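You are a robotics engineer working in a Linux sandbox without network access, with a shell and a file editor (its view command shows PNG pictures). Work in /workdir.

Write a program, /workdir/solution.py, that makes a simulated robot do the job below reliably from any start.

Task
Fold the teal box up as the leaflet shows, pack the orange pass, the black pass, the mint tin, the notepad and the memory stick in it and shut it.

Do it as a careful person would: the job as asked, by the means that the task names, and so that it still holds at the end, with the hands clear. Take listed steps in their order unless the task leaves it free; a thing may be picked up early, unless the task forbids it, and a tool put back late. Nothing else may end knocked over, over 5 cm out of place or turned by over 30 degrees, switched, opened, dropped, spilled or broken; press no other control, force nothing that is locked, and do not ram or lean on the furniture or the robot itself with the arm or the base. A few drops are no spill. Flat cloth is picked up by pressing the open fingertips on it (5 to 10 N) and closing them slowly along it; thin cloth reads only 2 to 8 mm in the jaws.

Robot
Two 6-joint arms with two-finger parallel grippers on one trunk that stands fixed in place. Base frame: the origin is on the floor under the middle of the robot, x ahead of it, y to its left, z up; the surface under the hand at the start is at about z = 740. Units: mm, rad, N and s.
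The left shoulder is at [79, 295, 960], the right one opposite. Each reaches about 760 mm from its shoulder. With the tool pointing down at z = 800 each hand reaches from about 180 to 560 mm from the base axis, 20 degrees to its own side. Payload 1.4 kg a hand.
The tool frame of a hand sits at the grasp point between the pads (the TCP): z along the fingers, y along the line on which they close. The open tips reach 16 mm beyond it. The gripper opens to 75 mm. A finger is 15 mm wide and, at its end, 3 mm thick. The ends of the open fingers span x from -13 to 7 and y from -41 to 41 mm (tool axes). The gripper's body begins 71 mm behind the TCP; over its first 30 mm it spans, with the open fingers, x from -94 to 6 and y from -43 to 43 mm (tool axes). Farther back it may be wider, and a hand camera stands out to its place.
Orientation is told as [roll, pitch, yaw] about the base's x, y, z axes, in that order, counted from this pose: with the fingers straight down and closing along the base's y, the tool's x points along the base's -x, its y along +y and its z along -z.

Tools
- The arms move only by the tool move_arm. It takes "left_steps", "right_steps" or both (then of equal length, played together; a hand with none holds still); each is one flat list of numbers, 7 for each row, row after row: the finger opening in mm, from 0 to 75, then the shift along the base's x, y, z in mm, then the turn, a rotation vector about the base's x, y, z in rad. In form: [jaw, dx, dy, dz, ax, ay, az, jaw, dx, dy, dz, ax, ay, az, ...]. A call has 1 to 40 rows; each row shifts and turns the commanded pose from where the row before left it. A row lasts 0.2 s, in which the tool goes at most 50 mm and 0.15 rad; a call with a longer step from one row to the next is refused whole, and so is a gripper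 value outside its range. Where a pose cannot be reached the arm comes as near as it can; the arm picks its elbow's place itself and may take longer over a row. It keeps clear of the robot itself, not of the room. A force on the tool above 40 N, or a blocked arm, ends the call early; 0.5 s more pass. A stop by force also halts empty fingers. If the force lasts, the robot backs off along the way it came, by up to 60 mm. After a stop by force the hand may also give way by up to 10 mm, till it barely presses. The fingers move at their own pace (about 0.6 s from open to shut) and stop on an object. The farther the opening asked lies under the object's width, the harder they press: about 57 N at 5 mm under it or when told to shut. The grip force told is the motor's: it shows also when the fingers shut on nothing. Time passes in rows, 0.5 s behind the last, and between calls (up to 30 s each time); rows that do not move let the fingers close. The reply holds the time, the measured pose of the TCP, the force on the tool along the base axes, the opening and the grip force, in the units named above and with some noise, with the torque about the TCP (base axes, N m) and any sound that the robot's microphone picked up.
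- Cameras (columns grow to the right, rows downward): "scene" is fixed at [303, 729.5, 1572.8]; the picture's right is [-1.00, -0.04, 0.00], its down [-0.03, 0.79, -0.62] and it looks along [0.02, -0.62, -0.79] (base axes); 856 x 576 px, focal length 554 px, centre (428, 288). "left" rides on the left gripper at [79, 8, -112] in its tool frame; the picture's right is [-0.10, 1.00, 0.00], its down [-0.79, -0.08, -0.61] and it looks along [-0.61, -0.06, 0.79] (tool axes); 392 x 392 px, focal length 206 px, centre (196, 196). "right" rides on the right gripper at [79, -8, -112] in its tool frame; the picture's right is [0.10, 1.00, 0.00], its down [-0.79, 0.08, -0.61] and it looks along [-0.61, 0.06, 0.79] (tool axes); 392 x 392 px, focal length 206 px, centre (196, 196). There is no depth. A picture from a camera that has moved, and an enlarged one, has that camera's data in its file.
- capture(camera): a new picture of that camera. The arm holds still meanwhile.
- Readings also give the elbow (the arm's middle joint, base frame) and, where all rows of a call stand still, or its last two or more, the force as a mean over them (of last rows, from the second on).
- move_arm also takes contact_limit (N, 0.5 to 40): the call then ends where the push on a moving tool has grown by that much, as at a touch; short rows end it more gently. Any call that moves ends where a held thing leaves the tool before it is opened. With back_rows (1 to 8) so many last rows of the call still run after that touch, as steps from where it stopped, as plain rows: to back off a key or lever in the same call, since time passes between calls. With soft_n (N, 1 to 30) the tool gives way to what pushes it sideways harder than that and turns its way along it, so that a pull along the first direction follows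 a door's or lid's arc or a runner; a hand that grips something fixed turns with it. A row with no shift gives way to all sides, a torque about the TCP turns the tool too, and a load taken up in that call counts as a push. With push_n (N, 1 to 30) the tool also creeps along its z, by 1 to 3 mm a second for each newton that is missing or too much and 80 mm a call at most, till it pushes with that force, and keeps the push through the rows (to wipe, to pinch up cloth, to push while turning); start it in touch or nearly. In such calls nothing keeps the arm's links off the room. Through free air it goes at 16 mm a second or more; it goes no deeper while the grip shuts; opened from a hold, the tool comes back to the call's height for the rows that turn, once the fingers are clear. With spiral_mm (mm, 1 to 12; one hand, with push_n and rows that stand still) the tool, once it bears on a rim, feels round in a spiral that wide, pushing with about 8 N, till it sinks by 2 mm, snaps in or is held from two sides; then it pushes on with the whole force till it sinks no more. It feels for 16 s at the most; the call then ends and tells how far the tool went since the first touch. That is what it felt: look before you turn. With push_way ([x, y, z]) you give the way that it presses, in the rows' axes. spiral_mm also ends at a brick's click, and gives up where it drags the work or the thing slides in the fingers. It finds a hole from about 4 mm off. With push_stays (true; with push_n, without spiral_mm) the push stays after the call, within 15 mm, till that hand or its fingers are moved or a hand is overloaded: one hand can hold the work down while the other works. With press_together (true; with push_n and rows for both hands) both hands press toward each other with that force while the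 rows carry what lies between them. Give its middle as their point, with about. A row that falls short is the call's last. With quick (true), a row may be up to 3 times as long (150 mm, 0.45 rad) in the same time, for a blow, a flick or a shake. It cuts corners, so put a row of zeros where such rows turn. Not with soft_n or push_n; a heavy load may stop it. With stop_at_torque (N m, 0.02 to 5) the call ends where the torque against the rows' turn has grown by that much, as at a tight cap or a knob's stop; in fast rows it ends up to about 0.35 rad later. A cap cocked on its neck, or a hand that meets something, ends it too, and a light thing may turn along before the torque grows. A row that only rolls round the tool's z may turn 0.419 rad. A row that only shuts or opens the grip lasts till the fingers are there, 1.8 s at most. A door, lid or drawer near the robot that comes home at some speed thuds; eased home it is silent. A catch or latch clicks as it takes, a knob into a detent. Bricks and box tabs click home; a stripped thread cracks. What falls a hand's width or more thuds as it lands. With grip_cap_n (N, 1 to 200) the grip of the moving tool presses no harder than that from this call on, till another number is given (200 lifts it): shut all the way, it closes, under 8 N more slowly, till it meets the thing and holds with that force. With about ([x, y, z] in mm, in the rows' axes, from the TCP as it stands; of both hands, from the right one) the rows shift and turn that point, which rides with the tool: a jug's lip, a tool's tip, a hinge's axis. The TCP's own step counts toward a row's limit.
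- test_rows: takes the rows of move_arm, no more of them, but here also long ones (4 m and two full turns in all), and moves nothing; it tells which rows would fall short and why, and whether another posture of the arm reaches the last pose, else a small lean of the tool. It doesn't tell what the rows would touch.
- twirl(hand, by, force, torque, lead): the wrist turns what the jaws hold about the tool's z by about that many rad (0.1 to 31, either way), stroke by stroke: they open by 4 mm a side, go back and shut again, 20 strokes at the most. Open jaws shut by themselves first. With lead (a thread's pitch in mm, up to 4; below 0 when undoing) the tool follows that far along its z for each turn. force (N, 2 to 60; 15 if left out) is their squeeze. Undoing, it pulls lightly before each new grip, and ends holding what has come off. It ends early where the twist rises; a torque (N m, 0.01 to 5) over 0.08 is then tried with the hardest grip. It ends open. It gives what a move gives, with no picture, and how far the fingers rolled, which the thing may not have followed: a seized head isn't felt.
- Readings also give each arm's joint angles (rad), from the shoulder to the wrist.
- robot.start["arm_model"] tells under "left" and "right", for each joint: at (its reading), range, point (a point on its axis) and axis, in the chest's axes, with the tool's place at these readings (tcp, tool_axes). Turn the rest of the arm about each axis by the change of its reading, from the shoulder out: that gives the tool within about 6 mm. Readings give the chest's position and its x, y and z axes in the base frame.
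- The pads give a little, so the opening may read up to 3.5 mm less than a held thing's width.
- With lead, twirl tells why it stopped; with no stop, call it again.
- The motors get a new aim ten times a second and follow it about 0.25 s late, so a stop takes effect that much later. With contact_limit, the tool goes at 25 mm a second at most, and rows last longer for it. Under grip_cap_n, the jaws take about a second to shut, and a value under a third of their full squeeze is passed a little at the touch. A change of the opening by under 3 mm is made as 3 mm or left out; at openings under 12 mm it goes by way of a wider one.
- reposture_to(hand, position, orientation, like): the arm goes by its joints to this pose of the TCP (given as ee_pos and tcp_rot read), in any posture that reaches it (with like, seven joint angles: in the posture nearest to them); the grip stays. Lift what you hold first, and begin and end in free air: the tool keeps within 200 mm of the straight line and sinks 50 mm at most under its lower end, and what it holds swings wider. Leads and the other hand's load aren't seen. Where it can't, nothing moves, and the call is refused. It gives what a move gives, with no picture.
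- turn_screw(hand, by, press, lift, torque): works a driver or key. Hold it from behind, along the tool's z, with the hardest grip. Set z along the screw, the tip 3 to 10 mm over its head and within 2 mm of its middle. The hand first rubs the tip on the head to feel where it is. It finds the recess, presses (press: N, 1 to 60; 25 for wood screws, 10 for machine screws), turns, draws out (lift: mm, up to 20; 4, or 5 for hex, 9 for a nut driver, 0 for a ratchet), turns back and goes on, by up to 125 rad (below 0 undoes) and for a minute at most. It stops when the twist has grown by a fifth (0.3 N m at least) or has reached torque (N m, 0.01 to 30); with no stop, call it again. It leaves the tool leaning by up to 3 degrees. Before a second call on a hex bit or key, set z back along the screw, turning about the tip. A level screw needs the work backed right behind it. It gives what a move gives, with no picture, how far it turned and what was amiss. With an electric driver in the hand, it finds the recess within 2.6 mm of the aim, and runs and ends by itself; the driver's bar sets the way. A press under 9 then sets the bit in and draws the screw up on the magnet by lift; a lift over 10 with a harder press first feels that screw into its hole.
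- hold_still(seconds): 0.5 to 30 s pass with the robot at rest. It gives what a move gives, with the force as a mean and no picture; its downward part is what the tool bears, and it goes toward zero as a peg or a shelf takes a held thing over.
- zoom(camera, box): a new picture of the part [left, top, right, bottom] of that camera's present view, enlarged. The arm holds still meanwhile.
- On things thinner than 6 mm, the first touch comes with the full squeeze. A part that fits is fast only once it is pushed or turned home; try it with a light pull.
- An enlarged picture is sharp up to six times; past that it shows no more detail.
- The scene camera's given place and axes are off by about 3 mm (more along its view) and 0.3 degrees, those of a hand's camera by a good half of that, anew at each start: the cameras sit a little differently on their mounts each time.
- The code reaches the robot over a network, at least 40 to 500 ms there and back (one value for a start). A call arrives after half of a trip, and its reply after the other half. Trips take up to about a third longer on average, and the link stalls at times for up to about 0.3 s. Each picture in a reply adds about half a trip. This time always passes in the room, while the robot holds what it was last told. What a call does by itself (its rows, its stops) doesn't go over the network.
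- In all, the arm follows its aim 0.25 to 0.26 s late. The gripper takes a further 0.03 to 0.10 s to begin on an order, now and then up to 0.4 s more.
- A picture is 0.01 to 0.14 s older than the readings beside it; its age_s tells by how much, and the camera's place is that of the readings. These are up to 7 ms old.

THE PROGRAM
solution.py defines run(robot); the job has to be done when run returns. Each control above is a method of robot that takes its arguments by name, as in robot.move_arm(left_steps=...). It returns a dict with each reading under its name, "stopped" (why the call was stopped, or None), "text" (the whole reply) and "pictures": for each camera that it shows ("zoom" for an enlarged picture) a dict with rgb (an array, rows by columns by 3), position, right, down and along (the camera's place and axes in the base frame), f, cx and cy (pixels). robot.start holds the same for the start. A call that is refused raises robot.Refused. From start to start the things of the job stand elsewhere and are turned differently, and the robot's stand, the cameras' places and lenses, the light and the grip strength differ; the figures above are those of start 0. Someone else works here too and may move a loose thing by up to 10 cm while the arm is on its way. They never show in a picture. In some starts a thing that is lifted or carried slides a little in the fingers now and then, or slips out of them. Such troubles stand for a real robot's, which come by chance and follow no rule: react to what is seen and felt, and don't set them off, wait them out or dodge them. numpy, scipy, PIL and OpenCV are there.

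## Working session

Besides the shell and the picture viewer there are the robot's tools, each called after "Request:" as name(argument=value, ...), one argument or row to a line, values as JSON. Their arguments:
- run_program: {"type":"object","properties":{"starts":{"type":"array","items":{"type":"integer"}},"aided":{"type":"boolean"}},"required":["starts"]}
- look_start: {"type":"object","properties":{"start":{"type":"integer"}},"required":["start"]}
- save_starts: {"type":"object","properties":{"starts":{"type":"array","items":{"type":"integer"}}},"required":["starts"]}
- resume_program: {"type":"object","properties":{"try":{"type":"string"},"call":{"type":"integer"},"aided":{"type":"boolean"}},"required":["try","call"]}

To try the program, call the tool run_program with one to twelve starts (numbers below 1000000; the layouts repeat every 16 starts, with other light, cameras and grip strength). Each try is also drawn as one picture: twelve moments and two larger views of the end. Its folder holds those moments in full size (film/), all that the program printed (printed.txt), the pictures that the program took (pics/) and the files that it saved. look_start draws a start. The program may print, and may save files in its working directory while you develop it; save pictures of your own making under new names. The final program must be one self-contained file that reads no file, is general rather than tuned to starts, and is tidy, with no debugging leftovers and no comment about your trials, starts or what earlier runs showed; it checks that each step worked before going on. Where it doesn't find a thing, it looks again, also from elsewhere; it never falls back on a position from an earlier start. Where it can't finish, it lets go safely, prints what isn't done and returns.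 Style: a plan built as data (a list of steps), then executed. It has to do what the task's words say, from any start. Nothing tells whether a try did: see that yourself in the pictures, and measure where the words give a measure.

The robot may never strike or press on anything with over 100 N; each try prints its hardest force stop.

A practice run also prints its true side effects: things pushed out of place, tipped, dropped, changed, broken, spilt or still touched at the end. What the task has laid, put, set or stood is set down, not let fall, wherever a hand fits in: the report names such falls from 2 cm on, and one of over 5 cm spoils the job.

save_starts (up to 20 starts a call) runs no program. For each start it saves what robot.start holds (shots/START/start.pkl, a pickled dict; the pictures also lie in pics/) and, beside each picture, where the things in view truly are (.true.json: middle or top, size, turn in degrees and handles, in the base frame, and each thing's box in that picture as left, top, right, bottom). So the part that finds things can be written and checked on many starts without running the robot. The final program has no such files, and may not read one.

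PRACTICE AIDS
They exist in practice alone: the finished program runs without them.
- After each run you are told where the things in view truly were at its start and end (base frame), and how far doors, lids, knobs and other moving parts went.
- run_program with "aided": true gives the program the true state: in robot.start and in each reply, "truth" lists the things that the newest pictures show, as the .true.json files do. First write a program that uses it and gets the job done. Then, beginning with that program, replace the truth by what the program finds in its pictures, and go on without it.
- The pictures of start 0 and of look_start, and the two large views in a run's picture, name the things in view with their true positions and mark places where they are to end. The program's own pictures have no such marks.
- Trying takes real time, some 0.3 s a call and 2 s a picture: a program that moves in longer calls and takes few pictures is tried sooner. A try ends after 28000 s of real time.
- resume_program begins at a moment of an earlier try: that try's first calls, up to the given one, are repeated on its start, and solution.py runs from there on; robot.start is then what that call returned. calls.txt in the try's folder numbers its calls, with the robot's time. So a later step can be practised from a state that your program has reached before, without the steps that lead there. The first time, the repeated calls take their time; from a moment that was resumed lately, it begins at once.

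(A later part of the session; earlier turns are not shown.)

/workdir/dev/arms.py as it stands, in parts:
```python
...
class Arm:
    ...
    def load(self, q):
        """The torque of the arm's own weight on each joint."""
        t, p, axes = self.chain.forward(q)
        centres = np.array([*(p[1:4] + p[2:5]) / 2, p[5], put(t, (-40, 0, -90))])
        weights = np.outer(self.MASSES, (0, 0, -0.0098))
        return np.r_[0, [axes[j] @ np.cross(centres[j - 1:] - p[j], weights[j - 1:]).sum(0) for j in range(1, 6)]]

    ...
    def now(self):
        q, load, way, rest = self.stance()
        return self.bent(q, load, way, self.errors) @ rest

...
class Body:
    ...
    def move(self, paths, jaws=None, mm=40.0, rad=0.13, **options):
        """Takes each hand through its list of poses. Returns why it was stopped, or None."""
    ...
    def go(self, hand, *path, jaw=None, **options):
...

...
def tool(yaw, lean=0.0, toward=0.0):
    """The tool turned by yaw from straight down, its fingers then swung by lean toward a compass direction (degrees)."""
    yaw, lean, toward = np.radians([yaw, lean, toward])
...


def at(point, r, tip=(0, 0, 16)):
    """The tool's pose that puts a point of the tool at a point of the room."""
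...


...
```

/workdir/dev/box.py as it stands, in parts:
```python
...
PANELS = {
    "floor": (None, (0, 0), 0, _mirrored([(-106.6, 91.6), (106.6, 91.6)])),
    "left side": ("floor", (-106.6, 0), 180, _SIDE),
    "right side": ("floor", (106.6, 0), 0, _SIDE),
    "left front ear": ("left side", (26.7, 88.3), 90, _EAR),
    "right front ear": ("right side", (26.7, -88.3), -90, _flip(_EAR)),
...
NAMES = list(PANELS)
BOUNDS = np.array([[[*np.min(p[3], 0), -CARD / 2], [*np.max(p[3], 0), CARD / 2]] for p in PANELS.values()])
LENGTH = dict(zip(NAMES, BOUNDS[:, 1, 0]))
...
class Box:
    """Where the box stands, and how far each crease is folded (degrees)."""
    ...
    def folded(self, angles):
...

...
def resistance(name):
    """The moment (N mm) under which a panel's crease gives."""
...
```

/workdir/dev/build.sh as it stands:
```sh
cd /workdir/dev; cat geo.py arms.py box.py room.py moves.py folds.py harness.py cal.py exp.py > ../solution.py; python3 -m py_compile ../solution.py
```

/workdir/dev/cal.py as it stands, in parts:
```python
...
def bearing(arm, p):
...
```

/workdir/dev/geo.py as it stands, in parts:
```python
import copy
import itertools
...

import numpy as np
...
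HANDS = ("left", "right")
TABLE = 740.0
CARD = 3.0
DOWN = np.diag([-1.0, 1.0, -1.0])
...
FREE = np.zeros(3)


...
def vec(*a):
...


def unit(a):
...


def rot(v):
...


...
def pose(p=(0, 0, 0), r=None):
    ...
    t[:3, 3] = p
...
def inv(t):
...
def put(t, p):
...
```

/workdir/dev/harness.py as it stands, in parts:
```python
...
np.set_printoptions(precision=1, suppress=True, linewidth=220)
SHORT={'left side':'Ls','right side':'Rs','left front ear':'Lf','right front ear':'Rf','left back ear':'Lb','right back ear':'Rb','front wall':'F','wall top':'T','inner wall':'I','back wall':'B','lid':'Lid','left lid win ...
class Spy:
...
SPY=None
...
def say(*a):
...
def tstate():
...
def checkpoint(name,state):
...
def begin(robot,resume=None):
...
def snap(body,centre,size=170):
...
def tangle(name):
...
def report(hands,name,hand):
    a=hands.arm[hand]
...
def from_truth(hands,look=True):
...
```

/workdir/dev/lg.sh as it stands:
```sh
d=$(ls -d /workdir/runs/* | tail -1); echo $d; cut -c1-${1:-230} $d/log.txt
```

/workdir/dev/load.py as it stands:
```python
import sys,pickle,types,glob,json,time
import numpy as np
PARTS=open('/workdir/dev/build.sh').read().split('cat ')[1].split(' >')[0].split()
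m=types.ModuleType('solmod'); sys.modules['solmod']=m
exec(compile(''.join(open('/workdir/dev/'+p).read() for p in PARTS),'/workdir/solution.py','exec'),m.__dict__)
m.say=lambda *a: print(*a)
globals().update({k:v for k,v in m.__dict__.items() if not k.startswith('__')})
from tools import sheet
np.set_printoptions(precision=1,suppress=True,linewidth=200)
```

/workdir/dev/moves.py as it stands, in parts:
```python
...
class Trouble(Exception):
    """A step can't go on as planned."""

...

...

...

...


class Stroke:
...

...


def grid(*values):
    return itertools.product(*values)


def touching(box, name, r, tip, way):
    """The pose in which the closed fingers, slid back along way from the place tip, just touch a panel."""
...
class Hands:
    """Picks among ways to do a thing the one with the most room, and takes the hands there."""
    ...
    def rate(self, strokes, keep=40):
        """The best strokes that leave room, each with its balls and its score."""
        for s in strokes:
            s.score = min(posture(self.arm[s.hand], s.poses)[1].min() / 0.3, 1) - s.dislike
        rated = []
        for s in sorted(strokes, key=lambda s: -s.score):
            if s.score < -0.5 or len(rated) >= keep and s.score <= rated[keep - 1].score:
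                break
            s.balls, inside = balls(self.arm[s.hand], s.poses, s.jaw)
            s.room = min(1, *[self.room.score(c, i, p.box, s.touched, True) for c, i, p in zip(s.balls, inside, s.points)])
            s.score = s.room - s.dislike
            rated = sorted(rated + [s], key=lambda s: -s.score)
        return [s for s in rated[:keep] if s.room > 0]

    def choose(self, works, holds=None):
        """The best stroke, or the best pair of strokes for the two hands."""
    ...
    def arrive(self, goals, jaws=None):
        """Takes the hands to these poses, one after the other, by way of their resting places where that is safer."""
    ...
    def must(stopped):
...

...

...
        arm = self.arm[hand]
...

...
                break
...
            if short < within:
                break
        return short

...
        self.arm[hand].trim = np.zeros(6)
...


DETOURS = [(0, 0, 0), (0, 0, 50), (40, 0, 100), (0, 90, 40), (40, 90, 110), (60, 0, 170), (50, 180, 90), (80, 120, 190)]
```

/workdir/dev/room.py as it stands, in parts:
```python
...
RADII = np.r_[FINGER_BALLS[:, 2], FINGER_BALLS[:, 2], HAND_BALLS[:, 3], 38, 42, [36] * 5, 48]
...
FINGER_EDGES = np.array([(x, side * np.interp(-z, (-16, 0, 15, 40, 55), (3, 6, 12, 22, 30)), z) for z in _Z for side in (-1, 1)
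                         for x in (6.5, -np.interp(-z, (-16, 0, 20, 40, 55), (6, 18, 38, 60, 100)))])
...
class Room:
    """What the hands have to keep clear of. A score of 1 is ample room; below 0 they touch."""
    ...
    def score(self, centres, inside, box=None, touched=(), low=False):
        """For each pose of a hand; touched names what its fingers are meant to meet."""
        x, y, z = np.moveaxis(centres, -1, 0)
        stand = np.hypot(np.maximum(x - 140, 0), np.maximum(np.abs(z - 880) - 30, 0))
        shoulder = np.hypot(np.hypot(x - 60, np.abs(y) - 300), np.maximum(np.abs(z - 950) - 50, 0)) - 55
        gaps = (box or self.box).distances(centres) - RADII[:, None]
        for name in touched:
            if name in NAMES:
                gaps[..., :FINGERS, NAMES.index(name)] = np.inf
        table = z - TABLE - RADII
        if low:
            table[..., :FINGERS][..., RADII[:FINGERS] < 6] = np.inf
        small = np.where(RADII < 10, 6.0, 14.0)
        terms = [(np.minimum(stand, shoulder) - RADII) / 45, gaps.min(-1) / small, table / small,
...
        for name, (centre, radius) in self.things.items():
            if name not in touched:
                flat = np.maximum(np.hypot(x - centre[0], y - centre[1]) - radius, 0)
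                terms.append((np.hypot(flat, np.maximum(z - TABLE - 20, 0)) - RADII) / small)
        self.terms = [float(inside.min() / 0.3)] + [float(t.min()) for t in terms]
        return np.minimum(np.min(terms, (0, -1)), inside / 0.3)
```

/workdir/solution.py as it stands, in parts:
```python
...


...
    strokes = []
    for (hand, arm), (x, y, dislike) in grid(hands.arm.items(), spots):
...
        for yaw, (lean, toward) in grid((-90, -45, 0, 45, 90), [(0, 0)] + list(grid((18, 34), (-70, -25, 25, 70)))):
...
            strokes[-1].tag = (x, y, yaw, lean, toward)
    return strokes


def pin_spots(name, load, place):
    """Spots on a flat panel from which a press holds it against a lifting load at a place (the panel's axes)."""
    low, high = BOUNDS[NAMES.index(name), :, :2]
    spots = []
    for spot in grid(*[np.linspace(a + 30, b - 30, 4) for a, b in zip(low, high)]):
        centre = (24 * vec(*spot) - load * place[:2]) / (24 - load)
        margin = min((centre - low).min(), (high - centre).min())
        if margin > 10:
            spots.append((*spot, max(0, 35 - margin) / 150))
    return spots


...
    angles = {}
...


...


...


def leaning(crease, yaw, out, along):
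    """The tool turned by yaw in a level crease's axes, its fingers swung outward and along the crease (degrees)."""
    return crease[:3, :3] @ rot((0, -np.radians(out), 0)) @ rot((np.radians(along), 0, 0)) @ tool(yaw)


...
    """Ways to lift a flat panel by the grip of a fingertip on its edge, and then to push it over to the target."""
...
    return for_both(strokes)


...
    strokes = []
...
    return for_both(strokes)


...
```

```bash
cd /workdir/dev
python3 - <<'E'
s=open('moves.py').read()
a=s.index('class Stroke:'); b=s.index('def grid(')
s=s[:a]+'''class Point(NamedTuple):
    """A pose of a hand, its push there, its pace toward it (mm a row), the box then, and the way that matters."""
    pose: np.ndarray
    push: np.ndarray = FREE
    pace: float = 15.0
    box: Box = None
    way: np.ndarray = None

    def shifted(self, shift, pace=None):
        return self._replace(pose=pose(shift) @ self.pose, pace=pace or self.pace)

    def clear(self, shift, pace=15.0):
        return Point(pose(shift) @ self.pose, FREE, pace, self.box)

    def hover(self, height=72.0):
        return self.clear(UP * max(TABLE + height - put(self.pose, TIP)[2], 10), 25.0)


class Stroke:
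    """One way for a hand to do something, as named lists of points."""

    def __init__(self, hand, jaw, touched, dislike, **parts):
        self.hand, self.jaw, self.touched, self.dislike = hand, jaw, touched, dislike
        self.__dict__.update(parts)
        self.points = sum(parts.values(), [])
        self.poses = np.array([point.pose for point in self.points])


'''+s[b:]
s=s.replace('''self.room.score(c, i, box, s.touched, True) for c, i, box in zip(s.balls, inside, s.boxes)''','''self.room.score(c, i, p.box, s.touched, True) for c, i, p in zip(s.balls, inside, s.points)''')
a=s.index('    def follow(')
s=s[:a]+'''    def follow(self, hand, points, **options):
        self.must(self.body.go(hand, *points, **options))

    def lag(self, hand):
        arm = self.arm[hand]
        return put(arm.goal, TIP) - put(arm.now(), TIP)

    def trace(self, hand, point, within=np.inf):
        """Goes to a point, and makes up for what the fingertips fell short along its way."""
        for _ in range(5):
            self.follow(hand, [point])
            short = self.lag(hand) @ point.way
            if np.isfinite(within) and short < within:
                break
            self.arm[hand].trim[:3] += point.way * np.clip(0.8 * short, -5, 8)
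            if short < within:
                break
        return short

    def relax(self, hand, points):
        self.arm[hand].trim = np.zeros(6)
        self.follow(hand, points)


DETOURS = [(0, 0, 0), (0, 0, 50), (40, 0, 100), (0, 90, 40), (40, 90, 110), (60, 0, 170), (50, 180, 90), (80, 120, 190)]
'''
open('moves.py','w').write(s)
s=open('geo.py').read()
s=s.replace("import itertools\n","import itertools\nfrom typing import NamedTuple\n")
s=s.replace("DOWN = np.diag([-1.0, 1.0, -1.0])\n","DOWN = np.diag([-1.0, 1.0, -1.0])\nTIP = np.array([0, 0, 16.0])\nUP = np.array([0, 0, 1.0])\nFREE = np.zeros(3)\n")
open('geo.py','w').write(s)
E
cat > folds.py <<'E'

# ---------------------------------------------------------------- folding

SPRING_BACK = 16.0
CHAINS = {"front wall": ("front wall", "wall top", "inner wall"), "back wall": ("back wall", "lid")}


def standing(point, r):
    """The pose in which the closed fingers stand on a point."""
    return at(point + UP * (16 * r[2, 2] - (FINGER_EDGES @ r[2]).min()), r)


def holds(hands, name, spots, states, force=24.0):
    """Ways to pin a flat panel down with the closed fingertips while the box goes through some states."""
    strokes = []
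    for (hand, arm), (x, y, dislike) in grid(hands.arm.items(), spots):
        point = put(states[0].poses[name], (x, y, CARD / 2))
        for yaw, (lean, toward) in grid((-90, -45, 0, 45, 90), [(0, 0)] + list(grid((18, 34), (-70, -25, 25, 70)))):
            on = Point(standing(point, tool(bearing(arm, point) + yaw, lean, bearing(arm, point) + toward)), FREE, 3, states[0])
            strokes.append(Stroke(hand, 0, [name], dislike + lean / 400, come=[on.hover(), on.clear(9 * UP)],
                                  leave=[on.hover()._replace(box=states[-1])],
                                  press=[on] + [Point(on.pose, -UP * force, 8, state) for state in states[1:]]))
            strokes[-1].tag = (x, y, yaw, lean, toward)
    return strokes


def pin_spots(name, load, place):
    """Spots on a flat panel from which a press holds it against a lifting load at a place (the panel's axes)."""
    low, high = BOUNDS[NAMES.index(name), :, :2]
    spots = []
    for spot in grid(*[np.linspace(a + 30, b - 30, 4) for a, b in zip(low, high)]):
        centre = (24 * vec(*spot) - load * place[:2]) / (24 - load)
        margin = min((centre - low).min(), (high - centre).min())
        if margin > 10:
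            spots.append((*spot, max(0, 35 - margin) / 150))
    return spots


def for_both(strokes):
    both = [copy.copy(s) for s in strokes for _ in HANDS]
    for s, hand in zip(both, itertools.cycle(HANDS)):
        s.hand = hand
    return both


def bent(box, name, angle):
    """The box while a panel is pushed up by its farthest edge. What an upright wall can't take goes to the next crease."""
    chain = CHAINS.get(name, (name,))
    give = np.clip(angle - box.angles[name], 0, SPRING_BACK) / sum(LENGTH[link] for link in chain)
    angles = {}
    for k, link in enumerate(chain):
        share = angle if link == chain[-1] else min(angle, 90)
        angles[link] = max(box.angles[link], share + (k > 0) * give * sum(LENGTH[link] for link in chain[k:]))
        angle -= share
    return box.folded(angles)


def sprung(box, loaded):
    """The box after a load is gone."""
    return box.folded({name: max(box.angles[name], angle - SPRING_BACK) for name, angle in loaded.angles.items()})


def edge_point(box, name, angle, r, along, depth, thrust):
    """The fingers at the farthest edge of a rising panel, depth below it, with a level thrust at least."""
    state, chain = bent(box, name, angle), CHAINS.get(name, (name,))
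    out, axis = box.creases[name][:3, 0], box.creases[name][:3, 1]
    panel = state.poses[chain[-1]]
    hinge = state.poses[chain[1] if len(chain) > 1 and angle > 90 else name]
    edge = put(panel, (LENGTH[chain[-1]], along, 0))
    spoke = edge - put(hinge, (0, along, 0))
    way = np.cross(unit(spoke), axis)
    down = UP if panel[:3, 0] @ out > 0 else panel[:3, 0]
    tip = edge + UP * CARD / 2 * abs(panel[2, 2]) - depth * down
    tip[2] = max(tip[2], TABLE)
    bend = resistance(name) / (np.linalg.norm(spoke) - depth * abs(down @ unit(spoke)))
    bend *= np.clip((angle - box.angles[name]) / SPRING_BACK, 0, 1)
    inward = max(0, thrust + bend * way @ out) / max(unit(spoke) @ out, 0.5)
    return Point(touching(state, chain[-1], r, tip, np.cross(axis, down)), bend * way - inward * unit(spoke),
                 3 + np.linalg.norm(spoke) / 25, state, way)


def leaning(crease, yaw, out, along):
    """The tool turned by yaw in a level crease's axes, its fingers swung outward and along the crease (degrees)."""
    return crease[:3, :3] @ rot((0, -np.radians(out), 0)) @ rot((np.radians(along), 0, 0)) @ tool(yaw)


def lift_strokes(box, name, target, places, grip):
    """Ways to lift a flat panel by the grip of a fingertip on its edge, and then to push it over to the target."""
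    out, strokes = box.creases[name][:3, 0], []
    lifted = sprung(box, bent(box, name, 44))
    for yaw, swing, lean, along in grid((-90, -45, 0, 45, 90), (4, 14), (-30, -15, 0, 15, 30), places):
        r = leaning(box.creases[name], yaw, swing + 8 * np.cos(np.radians(yaw)), lean)
        pry = [edge_point(box, name, angle, r, along, 3, grip * share) for angle, share in ((0, 1), (9, 1), (20, 0.85), (32, 0.7), (44, 0.6))]
        over = [edge_point(lifted, name, angle, r, along, 11, 0.6 * grip * (angle < 70))
                for angle in np.r_[np.linspace(34, target - 10, int(target / 20)), target]]
        first, last = pry[0], over[-1]
        back = last.clear(-last.way * (12 + 0.3 * np.linalg.norm(put(last.pose, TIP) - put(box.creases[name], (0, along, 0)))) + 3 * UP)
        strokes.append(Stroke(None, 0, CHAINS.get(name, [name]), abs(lean) / 200 + (swing - 4) / 100 + abs(along) / 1000,
                              come=[first.clear(-10 * out).hover(), first.clear(8 * out + 10 * UP)], pry=pry,
                              again=[pry[-1].clear(7 * out - 2 * UP, 6), over[0].clear(13 * out + 8 * UP), over[0].clear(10 * out, 8)],
                              over=over, leave=[back, back.hover()]))
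        strokes[-1].tag = (yaw, swing, lean, along)
    return for_both(strokes)


def take_hold(hands, work, hold):
    hands.arrive({s.hand: s.poses[0] for s in (hold, work)}, {s.hand: s.jaw for s in (hold, work)})
    hands.must(hands.body.move({hold.hand: hold.come[1:] + hold.press[:2], work.hand: work.come[1:]}))


def let_go(hands, work, hold):
    hands.relax(work.hand, work.leave)
    hands.relax(hold.hand, [hold.come[1]] + hold.leave)


def lift(hands, name, target, grip=8.0):
    box, parent, chain = hands.room.box, PANELS[name][0], CHAINS.get(name, [name])
    length, out = sum(LENGTH[link] for link in chain), box.creases[name][:3, 0]
    edge = put(inv(box.poses[parent]) @ box.creases[name], (length, 0, 0))
    states = [box] + [bent(box, name, target * k) for k in (0.75, 1)]
    work, hold = hands.choose(lift_strokes(box, name, target, (-22, 22) if name == "front wall" else (-40, 0, 40), grip),
                              holds(hands, parent, pin_spots(parent, resistance(name) / length, edge), states))
    take_hold(hands, work, hold)
    hand, first = work.hand, work.pry[0]
    hands.follow(hand, [first.clear(8 * out, 3), Point(first.clear(8 * out - 2 * UP).pose, -4 * UP, 3)])
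    shift = -UP * (hands.lag(hand)[2] + 2)
    hands.follow(hand, [first.shifted(shift)._replace(push=first.push - 2.5 * UP, pace=4)])
    shift -= out * (hands.lag(hand) @ out)
    say('shift', shift)
    for point in work.pry[1:]:
        hands.trace(hand, point.shifted(shift), 4 if point is work.pry[-1] else np.inf)
        report(hands, name, hand)
    hands.relax(hand, [point.shifted(shift) for point in work.again])
    report(hands, name, hand)
    for point in work.over:
        hands.trace(hand, point.shifted(shift), 1 if point is work.over[-1] else np.inf)
        report(hands, name, hand)
    let_go(hands, work, hold)
    hands.room.box = sprung(box, states[-1])


def sweep_strokes(box, name, target):
    """Ways to push an upright ear round."""
    strokes = []
    states = [box.folded({name: angle}) for angle in np.r_[np.linspace(box.angles[name], target - 8, 5), target]]
    top = np.sign(box.poses[name][2, 1]) * 10
    for yaw, (lean, toward) in grid(range(0, 360, 45), [(0, 0)] + list(grid((18,), range(0, 360, 45)))):
        r = box.frame[:3, :3] @ tool(yaw, lean, toward)
        sweep = [Point(touching(state, name, r, put(state.poses[name], (40, top, 0)), -state.poses[name][:3, 2]),
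                       state.poses[name][:3, 2] * resistance(name) / 40, 6, state, state.poses[name][:3, 2]) for state in states]
        first, last = sweep[0].clear(-12 * sweep[0].way), sweep[-1].clear(-20 * sweep[-1].way)
        strokes.append(Stroke(None, 0, [name], lean / 150, come=[first.hover(), first], sweep=sweep, leave=[last, last.hover()]))
        strokes[-1].tag = (yaw, lean, toward)
    return for_both(strokes)


def sweep(hands, name, target):
    box = hands.room.box
    states = [box, box.folded({name: target})]
    work, hold = hands.choose(sweep_strokes(box, name, target), holds(hands, "floor", pin_spots("floor", 0, FREE), states, 14))
    take_hold(hands, work, hold)
    hands.follow(work.hand, work.sweep[:-2])
    hands.trace(work.hand, work.sweep[-2])
    report(hands, name, work.hand)
    hands.trace(work.hand, work.sweep[-1], 1)
    report(hands, name, work.hand)
    let_go(hands, work, hold)
    hands.room.box = sprung(box, states[-1])
E
python3 - <<'E'
s=open('harness.py').read()
s=s.replace("say(name,tangle(name),'tip',put(inv(hands.room.box.frame)@a.now(),TIP),'lag',put(a.goal,TIP)-put(a.now(),TIP),'F',a.force,tstate()[:34])",
"say(*[f'{SHORT[n]}={tangle(n)}' for n in CHAINS.get(name,[name])],'tip',put(inv(hands.room.box.frame)@a.now(),TIP).round(),'lag',hands.lag(hand),'trim',a.trim[:3].round(),'F',a.force.round())")
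open('harness.py','w').write(s)
s=open('room.py').read()
s=s.replace("(self.far + 0.3 * (z - TABLE) - x - RADII) / 25]","((self.far - x) * 0.85 + 0.53 * (z - TABLE) - RADII) / 20]")
open('room.py','w').write(s)
E
cat > exp.py <<'E'

def main(robot):
    body,frame,v=begin(robot,'007_start0/ck_cal.pkl'); SPY.scene=v; body.robot=SPY
    hands=Hands(body,Room(Box(frame))); hands.room.far=595
    from_truth(hands)
    for name in ('right side','left side'):
        lift(hands,name,110); from_truth(hands); checkpoint(SHORT[name],(hands,v))
    for name in ('left front ear','right front ear','left back ear','right back ear'):
        sweep(hands,name,108); from_truth(hands); checkpoint(SHORT[name],(hands,v))
E
sh build.sh; cat > t3.py <<'E'
from load import *
n,(body,frame,v)=pickle.load(open('/workdir/runs/007_start0/ck_cal.pkl','rb'))
hands=Hands(body,Room(Box(frame))); hands.room.far=595
box=hands.room.box
for name in ('right side','left side'):
    t=time.time(); edge = put(inv(box.poses['floor']) @ box.creases[name], (52, 0, 0))
    w,h=hands.choose(lift_strokes(box,name,110,(-40,0,40),8),holds(hands,'floor',pin_spots('floor',3.2,edge),[box,bent(box,name,110)])); print(time.time()-t)
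    for p in w.points: print(put(inv(frame)@p.pose,TIP),p.push,p.pace)
    box=hands.room.box=box.folded({name:94})
for name in ('left front ear','right front ear','left back ear','right back ear'):
    w,h=hands.choose(sweep_strokes(box,name,108),holds(hands,'floor',pin_spots('floor',0,FREE),[box,box.folded({name:108})]))
    box=hands.room.box=box.folded({name:92})
for p in w.points: print(put(inv(frame)@p.pose,TIP),p.push,p.pace)
E
python3 t3.py
```

```text
choose 0.91 right [-90   4   0 -40] 1.00 left [-26.  21. -90.  18. -25.] 1.00
1.6913249492645264
[152.6 -40.   72. ] [0. 0. 0.] 25.0
[170.6 -40.   10.2] [0. 0. 0.] 15.0
[162.6 -40.    0.2] [-8.   0.3  0. ] 5.1
[161.9 -40.    8.4] [-8.   0.3  0.6] 5.099999999999999
[159.3 -40.   18.1] [-6.8  0.3  1. ] 5.099999999999998
[154.5 -40.   27.8] [-5.6  0.2  0.4] 5.1
[147.8 -40.   36.3] [-4.8  0.2 -0. ] 5.1
[154.8 -40.   34.3] [0. 0. 0.] 6
[168.6 -40.   29.3] [0. 0. 0.] 15.0
[165.6 -40.   21.3] [0. 0. 0.] 8
[155.6 -40.   21.3] [-4.8  0.2 -1.6] 5.1
[145.8 -40.   32.2] [-4.8  0.2  0.2] 5.1
[134.  -40.   39.6] [-4.5  0.2 -0.6] 5.099999999999999
[119.5 -40.   43. ] [-4.   0.2  0.5] 5.1
[104.5 -40.   43.7] [-4.   0.2 -0.7] 5.100000000000001
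[ 96.3 -40.   42.6] [-3.8  0.2 -1.4] 5.1
[119.5 -40.   54.1] [0. 0. 0.] 15.0
[119.5 -40.   72. ] [0. 0. 0.] 25.0
choose 0.36 left [ 90  14  15 -40] 0.66 right [ 26. -21.  45.  34.  70.] 1.00
2.3716883659362793
[-152.4   40.    72. ] [0. 0. 0.] 25.0
[-170.4   40.    12.4] [0. 0. 0.] 15.0
[-162.4   40.     2.4] [ 8.  -0.3  0. ] 5.1
[-161.7   40.    10.6] [ 8.  -0.3  0.6] 5.1
[-159.2   40.    20.2] [ 6.8 -0.3  1. ] 5.1
[-154.4   40.    30. ] [ 5.6 -0.2  0.4] 5.1
[-147.8   40.    38.4] [ 4.8 -0.2 -0. ] 5.1
[-154.8   40.    36.4] [0. 0. 0.] 6
[-170.3   40.    31.5] [0. 0. 0.] 15.0
[-167.3   40.    23.5] [0. 0. 0.] 8
[-157.3   40.    23.5] [ 4.8 -0.2 -1.6] 5.100000000000001
[-147.7   40.    34.3] [ 4.8 -0.2  0.2] 5.1
[-134.8   40.    41.8] [ 4.5 -0.2 -0.6] 5.099999999999998
[-121.2   40.    45.2] [ 4.  -0.2  0.5] 5.1
[-105.8   40.    46.1] [ 4.  -0.2 -0.7] 5.100000000000001
[-96.5  40.   44.9] [ 3.8 -0.2 -1.4] 5.1
[-120.3   40.    56.5] [0. 0. 0.] 15.0
[-120.3   40.    72. ] [0. 0. 0.] 25.0
choose 0.9 right [270   0   0] 0.98 left [-77.  62.  45.  18. -70.] 1.00
choose 0.97 right [45  0  0] 1.00 left [-26.  62.  90.   0.   0.] 1.00
choose 0.85 left [ 45  18 225] 1.00 right [-26. -62.   0.   0.   0.] 1.00
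choose 0.85 left [ 45  18 315] 1.00 right [-26. -62.   0.   0.   0.] 1.00
[128.  128.3  72. ] [0. 0. 0.] 25.0
[128.  128.3  40.7] [0. 0. 0.] 15.0
[116.  128.3  39.9] [-1.1  0.  -0.1] 6
[ 96.3 128.8  38.5] [-1.  -0.4 -0.1] 6
[ 78.7 120.2  37.3] [-0.8 -0.8 -0.1] 6
[ 67.7 106.9  36.5] [-0.3 -1.1 -0. ] 6
[63.4 88.8 36.2] [ 0.1 -1.1  0. ] 6
[63.9 82.6 36.2] [ 0.3 -1.1  0. ] 6
[ 57.8 101.7  35.8] [0. 0. 0.] 15.0
[ 57.8 101.7  72. ] [0. 0. 0.] 25.0
```

Request:
resume_program(
  try="runs/007_start0",
  call=40,
  aided=true,
)

```text
start 0: the program ran to its end; ended at 120 s after 39 calls; force stops 0; side effects: none; picture: runs/021_start0/film.png
truly, at the start (base frame, mm): teal box middle [365.0, -128.0, 741.0], turned -2.0 degrees; orange pass middle [271.0, -389.0, 748.0], turned -129.0 degrees; teal box inside top [365.0, -126.0, 743.0], turned -2.0 degrees; black pass middle [449.0, -418.0, 748.0], turned 164.0 degrees; mint tin middle [298.0, 353.0, 749.0], turned -4.0 degrees; notepad middle [403.0, 476.0, 749.0], turned -64.0 degrees; memory stick middle [384.0, 349.0, 749.0], turned 103.0 degrees; teal box lid flap middle [379.0, 212.0, 741.0], turned to 0.0 degrees (shut 90.0, open 0.0); teal box lid middle [374.0, 104.0, 741.0], turned to 0.0 degrees (shut 90.0, open 0.0); teal box right lid wing middle [497.0, 102.0, 741.0], turned to 0.0 degrees (shut 90.0, open 0.0); teal box left lid wing middle [252.0, 112.0, 741.0], turned to 0.0 degrees (shut 90.0, open 0.0); teal box left side middle [232.0, -122.0, 741.0], turned to 0.0 degrees (shut 90.0, open 0.0); teal box left back ear middle [237.0, -5.0, 741.0], turned to 0.0 degrees (shut 90.0, open 0.0); teal box back wall middle [370.0, -9.0, 741.0], turned to -0.0 degrees (shut 90.0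, open 0.0); teal box left front ear middle [227.0, -239.0, 741.0], turned to -0.0 degrees (shut 90.0, open 0.0); teal box right back ear middle [502.0, -16.0, 741.0], turned to 0.0 degrees (shut 90.0, open 0.0)
truly, at the end (base frame, mm): teal box middle [365.0, -128.0, 742.0], turned -2.0 degrees; teal box inside top [365.0, -126.0, 743.0], turned -2.0 degrees; black pass middle [449.0, -418.0, 748.0], turned 164.0 degrees; mint tin middle [298.0, 353.0, 749.0], turned -4.0 degrees; notepad middle [403.0, 476.0, 749.0], turned -64.0 degrees; memory stick middle [384.0, 349.0, 749.0], turned 103.0 degrees; teal box left side middle [232.0, -122.0, 742.0], turned to 0.3 degrees (shut 90.0, open 0.0); teal box left back ear middle [237.0, -4.0, 742.0], turned to 0.0 degrees (shut 90.0, open 0.0); teal box front wall middle [360.0, -246.0, 742.0], turned to 0.0 degrees (shut 90.0, open 0.0); teal box right side middle [498.0, -133.0, 742.0], turned to 0.0 degrees (shut 90.0, open 0.0); teal box wall top middle [358.0, -276.0, 742.0], turned to -0.0 degrees (shut 90.0, open 0.0); teal box back wall middle [370.0, -9.0, 742.0], turned to 0.0 degrees (shut 90.0, open 0.0); teal box right front ear middle [493.0, -251.0, 742.0], turned to 0.0 degrees (shut 90.0, open 0.0); teal box inner wall middle [357.0, -305.0, 742.0], turned to -0.0 degrees (shut 90.0, open 0.0); teal box left front ear middle [227.0, -239.0, 742.0], turned to 0.0 degrees (shut 90.0, open 0.0); teal box right back ear middle [503.0, -16.0, 742.0], turned to 0.0 degrees (shut 90.0, open 0.0)
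truly, parts that move: teal box lid flap turns from 90 (shut) to 0 (open) degrees: 0 at the start, 0 to 0 on the way, 0 at the end; teal box lid turns from 90 (shut) to 0 (open) degrees: 0 at the start, 0 to 0 on the way, 0 at the end; teal box right lid wing turns from 90 (shut) to 0 (open) degrees: 0 at the start, 0 to 0 on the way, 0 at the end; teal box left lid wing turns from 90 (shut) to 0 (open) degrees: 0 at the start, 0 to 0 on the way, 0 at the end; teal box left side turns from 90 (shut) to 0 (open) degrees: 0 at the start, 0 to 7.5 on the way, 0.3 at the end; teal box left back ear turns from 90 (shut) to 0 (open) degrees: 0 at the start, 0 to 0 on the way, 0 at the end; teal box back wall turns from 90 (shut) to 0 (open) degrees: -0 at the start, -0 to -0 on the way, 0 at the end; teal box left front ear turns from 90 (shut) to 0 (open) degrees: -0 at the start, -0 to -0 on the way, 0 at the end
EXC
```

```bash
sh /workdir/dev/lg.sh 200
```

```text
/workdir/runs/021_start0
[41] TRUTH box [365.0, -128.0, 741.0] y-2 t0 Ls0 Lf-0 Rf-0 F-0 T-0 I-0 Lw0 Fl0
[41] choose 0.91 right [-90   4   0 -40] 1.00 left [-26.  21. -90.  18. -25.] 1.00
[41] route 0.22
[46] shift [ 1.6 -0.1  0.9]
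[47] Rs=4.1 tip [164. -40.   4.] lag [-0.3  0.1  5.2] trim [-1.  0.  4.] F [ 5. -2. -3.]
[48] Rs=-0.0 tip [118. -43.  10.] lag [43.2  0.7  8.9] trim [ 1. -0. -1.] F [-6. -2.  0.]
[49] Rs=0.0 tip [119. -41.  15.] lag [37.  -0.3 13.3] trim [ 4. -0. -5.] F [ 4. -0. -1.]
[50] Rs=0.0 tip [121. -41.  20.] lag [28.7 -0.1 17.4] trim [ 4. -0. -5.] F [ 3.  0. -1.]
[51] Rs=0.0 tip [166. -41.  22.] lag [0.8 0.8 0.1] trim [0. 0. 0.] F [2. 1. 2.]
[52] Rs=0.0 tip [123. -42.   5.] lag [34.1  0.9 16.8] trim [ 2. -0. -3.] F [-5. -2. -1.]
[53] Rs=0.0 tip [120. -41.  18.] lag [27.9 -0.4 14.7] trim [ 6. -0. -7.] F [ 3.  0. -0.]
[54] Rs=0.0 tip [110. -40.  21.] lag [25.2 -0.6 19.6] trim [11. -0. -9.] F [ 5.  1. -0.]
[55] Rs=0.0 tip [105. -40.  27.] lag [15.7 -0.6 17.3] trim [16. -1. -9.] F [ 3.  0. -0.]
[56] Rs=0.0 tip [ 93. -42.  25.] lag [13.7  1.6 19.9] trim [21. -1. -8.] F [ 4. -0. -1.]
[57] Rs=0.0 tip [ 89. -41.  23.] lag [ 9.   0.9 20.6] trim [21. -1. -8.] F [ 3.  0. -1.]
[60] TRUTH box [365.0, -128.0, 742.0] y-2 t0 Ls0 Rs0 Lf0 Rf0 Lb0 Rb0 F0 T-0 B0
[60] CHECKPOINT Rs
[60] choose 0.4 left [ 90  14  15 -40] 0.66 right [ 26. -21.   0.  18.  70.] 1.00
[65] shift [ 1.8 -0.1  0.3]
[66] Ls=7.5 tip [-160.   43.   10.] lag [-0.5 -2.9  1.2] trim [ 0. -0.  1.] F [-8.  0. -4.]
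[67] Ls=0.3 tip [-123.   30.   32.] lag [-33.5  11.4 -11.7] trim [-2.  0. -4.] F [-3.  4.  0.]
[68] Ls=0.3 tip [-124.   33.   32.] lag [-27.9   8.   -2.2] trim [-4.  0. -8.] F [ 0.  1. -0.]
[69] Ls=0.3 tip [-124.   34.   37.] lag [-21.7   7.    2.2] trim [-4.  0. -8.] F [-4.  5.  0.]
[70] Ls=0.3 tip [-164.   43.   23.] lag [-1.2 -2.9  0.8] trim [0. 0. 0.] F [-0.  2.  0.]
[71] Ls=0.3 tip [-132.   39.   22.] lag [-23.5   1.6   1.2] trim [-3.  0. -4.] F [-3.  4. -0.]
[72] Ls=0.3 tip [-123.   36.   32.] lag [-22.5   5.3   2.6] trim [-7.  0. -7.] F [-1.  2. -1.]
[73] Ls=0.3 tip [-116.   36.   37.] lag [-17.1   4.4   5.3] trim [-11.   0.  -9.] F [-2.  2.  1.]
[74] Ls=0.3 tip [-109.   36.   40.] lag [-10.5   4.7   5.8] trim [-16.   1. -10.] F [-1.  2. -0.]
[75] Ls=0.3 tip [-99.  38.  38.] lag [-5.3  2.1  8.8] trim [-21.   1.  -9.] F [-2.  2.  1.]
[76] Ls=0.3 tip [-97.  39.  35.] lag [ 2.2  0.8 10.3] trim [-21.   1.  -9.] F [-2.  1.  0.]
[79] TRUTH box [365.0, -128.0, 742.0] y-2 t0 Ls0 Rs0 Lf0 Rf0 Lb0 F0 T-0 I-0 B0
[79] CHECKPOINT Ls
Traceback (most recent call last):
  File "solution.py", line 995, in run
    main(robot)
    ~~~~^^^^^^^
  File "solution.py", line 1076, in main
    sweep(hands,name,108); from_truth(hands); checkpoint(SHORT[name],(hands,v))
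    ~~~~~^^^^^^^^^^^^^^^^
  File "solution.py", line 930, in sweep
    work, hold = hands.choose(sweep_strokes(box, name, target), holds(hands, "floor", pin_spots("floor", 0, FREE), states, 14))
                 ~~~~~~~~~~~~^^^^^^^^^^^^^^^^^^^^^^^^^^^^^^^^^^^^^^^^^^^^^^^^^^^^^^^^^^^^^^^^^^^^^^^^^^^^^^^^^^^^^^^^^^^^^^^^^^
  File "solution.py", line 696, in choose
    raise Trouble("no room for the hands")
solmod.Trouble: no room for the hands
```

```bash
cd /workdir/dev; python3 - <<'E'
s=open('folds.py').read()
a=s.index('def lift_strokes('); b=s.index('def take_hold(')
s=s[:a]+'''def span(name):
    return sum(LENGTH[link] for link in CHAINS.get(name, [name]))


def push_over(box, name, target, r, along):
    """The points at which the fingers, set below the edge of a partly risen panel, push it on to the target."""
    out, bend = box.creases[name][:3, 0], resistance(name) / span(name)
    angles = np.r_[np.arange(box.angles[name] + 6, target - 16, 18), target - 10, target]
    over = [edge_point(box, name, angle, r, along, 11, bend * np.interp(angle, (30, 45, 70), (2.5, 1.5, 0))) for angle in angles]
    last = over[-1]
    back = last.clear(-last.way * (12 + 0.3 * np.linalg.norm(put(last.pose, TIP) - put(box.creases[name], (0, along, 0)))) + 3 * UP)
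    below = edge_point(box, name, box.angles[name], r, along, 11, 0)
    return dict(again=[below.clear(8 * out + 9 * UP, 8), below.clear(7 * out, 4)], over=over, leave=[back, back.hover()])


def lift_strokes(box, name, target, places, thrust):
    """Ways to lift a flat panel by the grip of a fingertip on its edge, and then to push it over to the target."""
    out, strokes = box.creases[name][:3, 0], []
    for yaw, swing, lean, along in grid((-90, -45, 0, 45, 90), (4, 14), (-30, -15, 0, 15, 30), places):
        r = leaning(box.creases[name], yaw, swing + 8 * np.cos(np.radians(yaw)), lean)
        pry = [edge_point(box, name, angle, r, along, 3, 0)._replace(push=UP - thrust * out) for angle in (0, 12, 22)]
        strokes.append(Stroke(None, 0, CHAINS.get(name, [name]), abs(lean) / 200 + (swing - 4) / 100 + abs(along) / 1000,
                              come=[pry[0].clear(-10 * out).hover(), pry[0].clear(8 * out + 10 * UP)], pry=pry,
                              **push_over(box.folded({name: 14}), name, target, r, along)))
        strokes[-1].tag, strokes[-1].along = (yaw, swing, lean, along), along
    return for_both(strokes)


'''+s[b:]
a=s.index('def lift(hands'); b=s.index('def sweep_strokes(')
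s=s[:a]+'''def lift(hands, name, target, grip=4.6):
    box, parent = hands.room.box, PANELS[name][0]
    bend, out = resistance(name) / span(name), box.creases[name][:3, 0]
    edge = put(inv(box.poses[parent]) @ box.creases[name], (span(name), 0, 0))
    states = [box] + [bent(box, name, target * k) for k in (0.75, 1)]
    work, hold = hands.choose(lift_strokes(box, name, target, (-22, 22) if name == "front wall" else (-40, 0, 40), grip * bend),
                              holds(hands, parent, pin_spots(parent, bend, edge), states, out * grip * bend / 2 - 27 * UP))
    take_hold(hands, work, hold)
    hand, first = work.hand, work.pry[0]
    hands.follow(hand, [first.clear(8 * out, 3), Point(first.clear(8 * out - 2 * UP).pose, -4 * UP, 3)])
    shift = -UP * (hands.lag(hand)[2] + 2)
    hands.follow(hand, [first.shifted(shift)._replace(push=first.push - 3.5 * UP, pace=4)])
    shift -= out * (hands.lag(hand) @ out)
    say('shift', shift)
    hinge = put(first.pose, TIP) + shift - span(name) * out
    hands.follow(hand, [point.shifted(shift) for point in work.pry[1:]])
    for _ in range(6):
        report(hands, name, hand)
        spoke = put(hands.arm[hand].now(), TIP) - hinge
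        angle = np.degrees(np.arctan2(spoke[2], spoke @ out))
        if np.hypot(spoke[2], spoke @ out) < span(name) - 9:
            raise Trouble("the fingertip slipped")
        if angle > 27:
            break
        hands.arm[hand].trim[2] += 4
        hands.follow(hand, [work.pry[-1].shifted(shift)])
    say('angle', angle)
    parts = push_over(box.folded({name: angle - SPRING_BACK}), name, target, first.pose[:3, :3], work.along)
    here = edge_point(box, name, angle, first.pose[:3, :3], work.along, 3, 0)
    hands.relax(hand, [point.shifted(shift) for point in [here.clear(3 * out, 8)] + parts["again"]])
    report(hands, name, hand)
    for point in parts["over"]:
        hands.trace(hand, point.shifted(shift), 1 if point is parts["over"][-1] else np.inf)
        report(hands, name, hand)
    let_go(hands, work, hold)
    hands.room.box = sprung(box, states[-1])


'''+s[b:]
s=s.replace("def holds(hands, name, spots, states, force=24.0):","def holds(hands, name, spots, states, push):")
s=s.replace("Point(on.pose, -UP * force, 8, state)","Point(on.pose, push, 8, state)").replace("states, 14))","states, -14 * UP))")
open('folds.py','w').write(s)
E
sh build.sh
```

```text
(no output)
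```

Request:
resume_program(
  try="runs/007_start0",
  call=40,
  aided=true,
)

```text
start 0: the program ran to its end; ended at 73 s after 8 calls; force stops 0; side effects: welcome is still touched; picture: runs/022_start0/film.png
truly, at the start (base frame, mm): teal box middle [365.0, -128.0, 741.0], turned -2.0 degrees; orange pass middle [271.0, -389.0, 748.0], turned -129.0 degrees; teal box inside top [365.0, -126.0, 743.0], turned -2.0 degrees; black pass middle [449.0, -418.0, 748.0], turned 164.0 degrees; mint tin middle [298.0, 353.0, 749.0], turned -4.0 degrees; notepad middle [403.0, 476.0, 749.0], turned -64.0 degrees; memory stick middle [384.0, 349.0, 749.0], turned 103.0 degrees; teal box lid flap middle [379.0, 212.0, 741.0], turned to 0.0 degrees (shut 90.0, open 0.0); teal box lid middle [374.0, 104.0, 741.0], turned to 0.0 degrees (shut 90.0, open 0.0); teal box right lid wing middle [497.0, 102.0, 741.0], turned to 0.0 degrees (shut 90.0, open 0.0); teal box left lid wing middle [252.0, 112.0, 741.0], turned to 0.0 degrees (shut 90.0, open 0.0); teal box left side middle [232.0, -122.0, 741.0], turned to 0.0 degrees (shut 90.0, open 0.0); teal box left back ear middle [237.0, -5.0, 741.0], turned to 0.0 degrees (shut 90.0, open 0.0); teal box back wall middle [370.0, -9.0, 741.0], turned to -0.0 degrees (shut 90.0, open 0.0); teal box left front ear middle [227.0, -239.0, 741.0], turned to -0.0 degrees (shut 90.0, open 0.0); teal box right back ear middle [502.0, -16.0, 741.0], turned to 0.0 degrees (shut 90.0, open 0.0)
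truly, at the end (base frame, mm): teal box middle [365.0, -128.0, 741.0], turned -2.0 degrees; orange pass middle [271.0, -389.0, 748.0], turned -129.0 degrees; teal box inside top [365.0, -126.0, 743.0], turned -2.0 degrees; black pass middle [449.0, -418.0, 748.0], turned 164.0 degrees; mint tin middle [298.0, 353.0, 749.0], turned -4.0 degrees; notepad middle [403.0, 476.0, 749.0], turned -64.0 degrees; memory stick middle [384.0, 349.0, 749.0], turned 103.0 degrees; teal box right side middle [498.0, -133.0, 742.0], turned to 0.0 degrees (shut 90.0, open 0.0); teal box back wall middle [370.0, -9.0, 741.0], turned to 0.0 degrees (shut 90.0, open 0.0); teal box right front ear middle [493.0, -251.0, 742.0], turned to 0.0 degrees (shut 90.0, open 0.0); teal box front wall middle [360.0, -246.0, 742.0], turned to 0.0 degrees (shut 90.0, open 0.0); teal box left side middle [232.0, -122.0, 742.0], turned to 0.0 degrees (shut 90.0, open 0.0); teal box wall top middle [358.0, -276.0, 742.0], turned to -0.0 degrees (shut 90.0, open 0.0); teal box left back ear middle [237.0, -4.0, 742.0], turned to 0.0 degrees (shut 90.0, open 0.0); teal box inner wall middle [357.0, -305.0, 742.0], turned to -0.0 degrees (shut 90.0, open 0.0); teal box right back ear middle [503.0, -16.0, 742.0], turned to 0.0 degrees (shut 90.0, open 0.0)
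truly, parts that move: teal box lid flap turns from 90 (shut) to 0 (open) degrees: 0 at the start, 0 to 0 on the way, 0 at the end; teal box lid turns from 90 (shut) to 0 (open) degrees: 0 at the start, 0 to 0 on the way, 0 at the end; teal box right lid wing turns from 90 (shut) to 0 (open) degrees: 0 at the start, 0 to 0 on the way, 0 at the end; teal box left lid wing turns from 90 (shut) to 0 (open) degrees: 0 at the start, 0 to 0 on the way, 0 at the end; teal box left side turns from 90 (shut) to 0 (open) degrees: 0 at the start, 0 to 0 on the way, 0 at the end; teal box left back ear turns from 90 (shut) to 0 (open) degrees: 0 at the start, 0 to 0 on the way, 0 at the end; teal box back wall turns from 90 (shut) to 0 (open) degrees: -0 at the start, -0 to -0 on the way, 0 at the end; teal box left front ear turns from 90 (shut) to 0 (open) degrees: -0 at the start, -0 to -0 on the way, -0 at the end
EXC
```

```bash
sh /workdir/dev/lg.sh 200
```

```text
/workdir/runs/022_start0
[41] TRUTH box [365.0, -128.0, 741.0] y-2 t0 Ls0 Lf-0 Rf-0 F-0 T-0 I-0 Lw0 Fl0
[41] choose 0.91 right [-90   4   0 -40] 1.00 left [-26.  21. -90.  18. -25.] 1.00
[41] route 0.22
[46] shift [ 0.6 -0.   0.3]
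[47] Rs=13.1 tip [164. -40.  13.] lag [-4.4 -0.1  6.6] trim [0. 0. 0.] F [16. -1. -2.]
[48] Rs=0.0 tip [ 77. -44.   6.] lag [82.7  0.1 14.3] trim [0. 0. 4.] F [-0. -0.  1.]
Traceback (most recent call last):
  File "solution.py", line 1016, in run
    main(robot)
    ~~~~^^^^^^^
  File "solution.py", line 1095, in main
    lift(hands,name,110); from_truth(hands); checkpoint(SHORT[name],(hands,v))
    ~~~~^^^^^^^^^^^^^^^^
  File "solution.py", line 916, in lift
    raise Trouble("the fingertip slipped")
solmod.Trouble: the fingertip slipped
```

```bash
cd /workdir/dev; cat > exp.py <<'E'

def main(robot):
    body,frame,v=begin(robot,'007_start0/ck_cal.pkl'); SPY.scene=v; body.robot=SPY
    hands=Hands(body,Room(Box(frame))); hands.room.far=595
    name='right side'; box=hands.room.box; out=box.creases[name][:3,0]
    snap(body,put(box.poses[name],(25,0,0)),100)
    W=[s for s in lift_strokes(box,name,110,(-40,),10) if s.hand=='right']
    work,hold=hands.choose(W,holds(hands,'floor',[(-50,30,0)],[box,box],5*out-27*UP))
    take_hold(hands,work,hold); hand='right'
    a=body.arm[hand]; tip=lambda: put(inv(frame)@a.now(),TIP)
    for yaw,swing,co,T in ((-90,4,0,11),(-90,20,0,11),(-90,6,1,11),(0,10,1,11)):
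        P=lambda an: edge_point(box,name,an,leaning(box.creases[name],yaw,swing+co*min(an,22),0),-40,3,0)._replace(push=UP-T*out)
        first=P(0)
        hands.arrive({hand:first.clear(8*out).hover().pose})
        hands.follow(hand,[first.clear(8*out+10*UP),first.clear(8 * out, 3), Point(first.clear(8 * out - 2 * UP).pose, -4 * UP, 3)])
        shift = -UP * (hands.lag(hand)[2] + 2)
        hands.follow(hand, [first.shifted(shift)._replace(push=first.push - 3.5 * UP, pace=4)])
        shift -= out * (hands.lag(hand) @ out); z0=tip()[2]
        s=f'{yaw} {swing} {co} {T} shift {shift} F{a.force[::2]}'; ok=True
        for an in range(3,40,3):
            p=P(an).shifted(shift); hands.follow(hand,[p]); t=tangle(name)
            lag=hands.lag(hand); a.trim[2]+=np.clip(lag[2]*.5,-2,1.5)
            s+=f'\n   {an} true {t} creep {put(a.now(),TIP)[2]-put(P(t).shifted(shift).pose,TIP)[2]:.1f} lag {lag[::2]} F {a.force[::2]}'
            if lag[0]>12: ok=False; break
            if t>26: break
        say(s)
        hands.relax(hand,[P(an).clear(9*out,6),P(an).clear(9*out).hover()]); say(tangle(name))
        if ok: break
E
sh build.sh
```

```text
(no output)
```

Request:
resume_program(
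  try="runs/007_start0",
  call=40,
  aided=true,
)

```text
start 0: the program ran to its end; ended at 93 s after 26 calls; force stops 0; side effects: welcome is still touched; picture: runs/023_start0/film.png
truly, at the start (base frame, mm): teal box middle [365.0, -128.0, 741.0], turned -2.0 degrees; orange pass middle [271.0, -389.0, 748.0], turned -129.0 degrees; teal box inside top [365.0, -126.0, 743.0], turned -2.0 degrees; black pass middle [449.0, -418.0, 748.0], turned 164.0 degrees; mint tin middle [298.0, 353.0, 749.0], turned -4.0 degrees; notepad middle [403.0, 476.0, 749.0], turned -64.0 degrees; memory stick middle [384.0, 349.0, 749.0], turned 103.0 degrees; teal box lid flap middle [379.0, 212.0, 741.0], turned to 0.0 degrees (shut 90.0, open 0.0); teal box lid middle [374.0, 104.0, 741.0], turned to 0.0 degrees (shut 90.0, open 0.0); teal box right lid wing middle [497.0, 102.0, 741.0], turned to 0.0 degrees (shut 90.0, open 0.0); teal box left lid wing middle [252.0, 112.0, 741.0], turned to 0.0 degrees (shut 90.0, open 0.0); teal box left side middle [232.0, -122.0, 741.0], turned to 0.0 degrees (shut 90.0, open 0.0); teal box left back ear middle [237.0, -5.0, 741.0], turned to 0.0 degrees (shut 90.0, open 0.0); teal box back wall middle [370.0, -9.0, 741.0], turned to -0.0 degrees (shut 90.0, open 0.0); teal box left front ear middle [227.0, -239.0, 741.0], turned to -0.0 degrees (shut 90.0, open 0.0); teal box right back ear middle [502.0, -16.0, 741.0], turned to 0.0 degrees (shut 90.0, open 0.0)
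truly, at the end (base frame, mm): teal box middle [364.0, -128.0, 741.0], turned -3.0 degrees; orange pass middle [271.0, -389.0, 748.0], turned -129.0 degrees; teal box inside top [364.0, -127.0, 743.0], turned -3.0 degrees; black pass middle [449.0, -418.0, 748.0], turned 164.0 degrees; mint tin middle [298.0, 353.0, 749.0], turned -4.0 degrees; notepad middle [403.0, 476.0, 749.0], turned -64.0 degrees; memory stick middle [384.0, 349.0, 749.0], turned 103.0 degrees; teal box left side middle [231.0, -122.0, 742.0], turned to 0.0 degrees (shut 90.0, open 0.0); teal box right side middle [497.0, -135.0, 745.0], turned to 8.6 degrees (shut 90.0, open 0.0); teal box back wall middle [370.0, -10.0, 741.0], turned to 0.0 degrees (shut 90.0, open 0.0); teal box left back ear middle [237.0, -4.0, 742.0], turned to 0.0 degrees (shut 90.0, open 0.0); teal box right front ear middle [491.0, -252.0, 745.0], turned to 0.0 degrees (shut 90.0, open 0.0); teal box front wall middle [359.0, -246.0, 742.0], turned to 0.0 degrees (shut 90.0, open 0.0); teal box left front ear middle [226.0, -239.0, 742.0], turned to 0.0 degrees (shut 90.0, open 0.0); teal box right back ear middle [503.0, -18.0, 745.0], turned to 0.0 degrees (shut 90.0, open 0.0); teal box wall top middle [357.0, -276.0, 742.0], turned to -0.0 degrees (shut 90.0, open 0.0)
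truly, parts that move: teal box lid flap turns from 90 (shut) to 0 (open) degrees: 0 at the start, 0 to 0 on the way, 0 at the end; teal box lid turns from 90 (shut) to 0 (open) degrees: 0 at the start, 0 to 0 on the way, 0 at the end; teal box right lid wing turns from 90 (shut) to 0 (open) degrees: 0 at the start, 0 to 0 on the way, 0 at the end; teal box left lid wing turns from 90 (shut) to 0 (open) degrees: 0 at the start, 0 to 0 on the way, 0 at the end; teal box left side turns from 90 (shut) to 0 (open) degrees: 0 at the start, 0 to 0 on the way, 0 at the end; teal box left back ear turns from 90 (shut) to 0 (open) degrees: 0 at the start, 0 to 0 on the way, 0 at the end; teal box back wall turns from 90 (shut) to 0 (open) degrees: -0 at the start, -0 to -0 on the way, 0 at the end; teal box left front ear turns from 90 (shut) to 0 (open) degrees: -0 at the start, -0 to -0 on the way, 0 at the end
```

```bash
sh /workdir/dev/lg.sh 200
```

```text
/workdir/runs/023_start0
[41] choose 0.91 right [-90   4   0 -40] 1.00 left [-50  30 -90  18 -70] 1.00
[41] route 0.22
[52] -90 4 0 11 shift [ 1.9 -0.1  1. ] F[6.2 5.7]
   3 true 3.3 creep -0.9 lag [-0.3  0.6] F [ 3.9 -0.5]
   6 true 3.7 creep -0.7 lag [-0.7  2.8] F [ 9.9 -1.2]
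   9 true 6.1 creep -0.5 lag [-0.8  3.2] F [ 8.1 -1.4]
   12 true 9.7 creep -0.4 lag [-0.5  2.4] F [ 9.5 -2.4]
   15 true 0.0 creep 5.8 lag [51.3  7.8] F [0.1 0.8]
[53] 0.0
[65] -90 20 0 11 shift [ 2.5 -0.1 -0.7] F[11.2  3.1]
   3 true 1.4 creep 1.0 lag [0.1 0.5] F [ 6.2 -0.6]
   6 true 1.4 creep 1.2 lag [-0.1  3. ] F [ 8.5 -2. ]
   9 true 5.6 creep 1.3 lag [-0.4  1.8] F [10.  -1.5]
   12 true 8.5 creep 1.0 lag [-0.1  2.2] F [ 9.3 -0.7]
   15 true 12.7 creep 1.1 lag [0.3 0.9] F [ 5.9 -0.9]
   18 true 14.6 creep 1.3 lag [-0.2  1.7] F [10.2 -2.1]
   21 true 18.5 creep 1.5 lag [0.5 0.7] F [10.2 -2.9]
   24 true 22.8 creep 1.7 lag [ 0.5 -0.7] F [10.5 -2. ]
   27 true 26.5 creep 1.7 lag [ 1.1 -1.3] F [12.8 -2.3]
[66] 8.6
```

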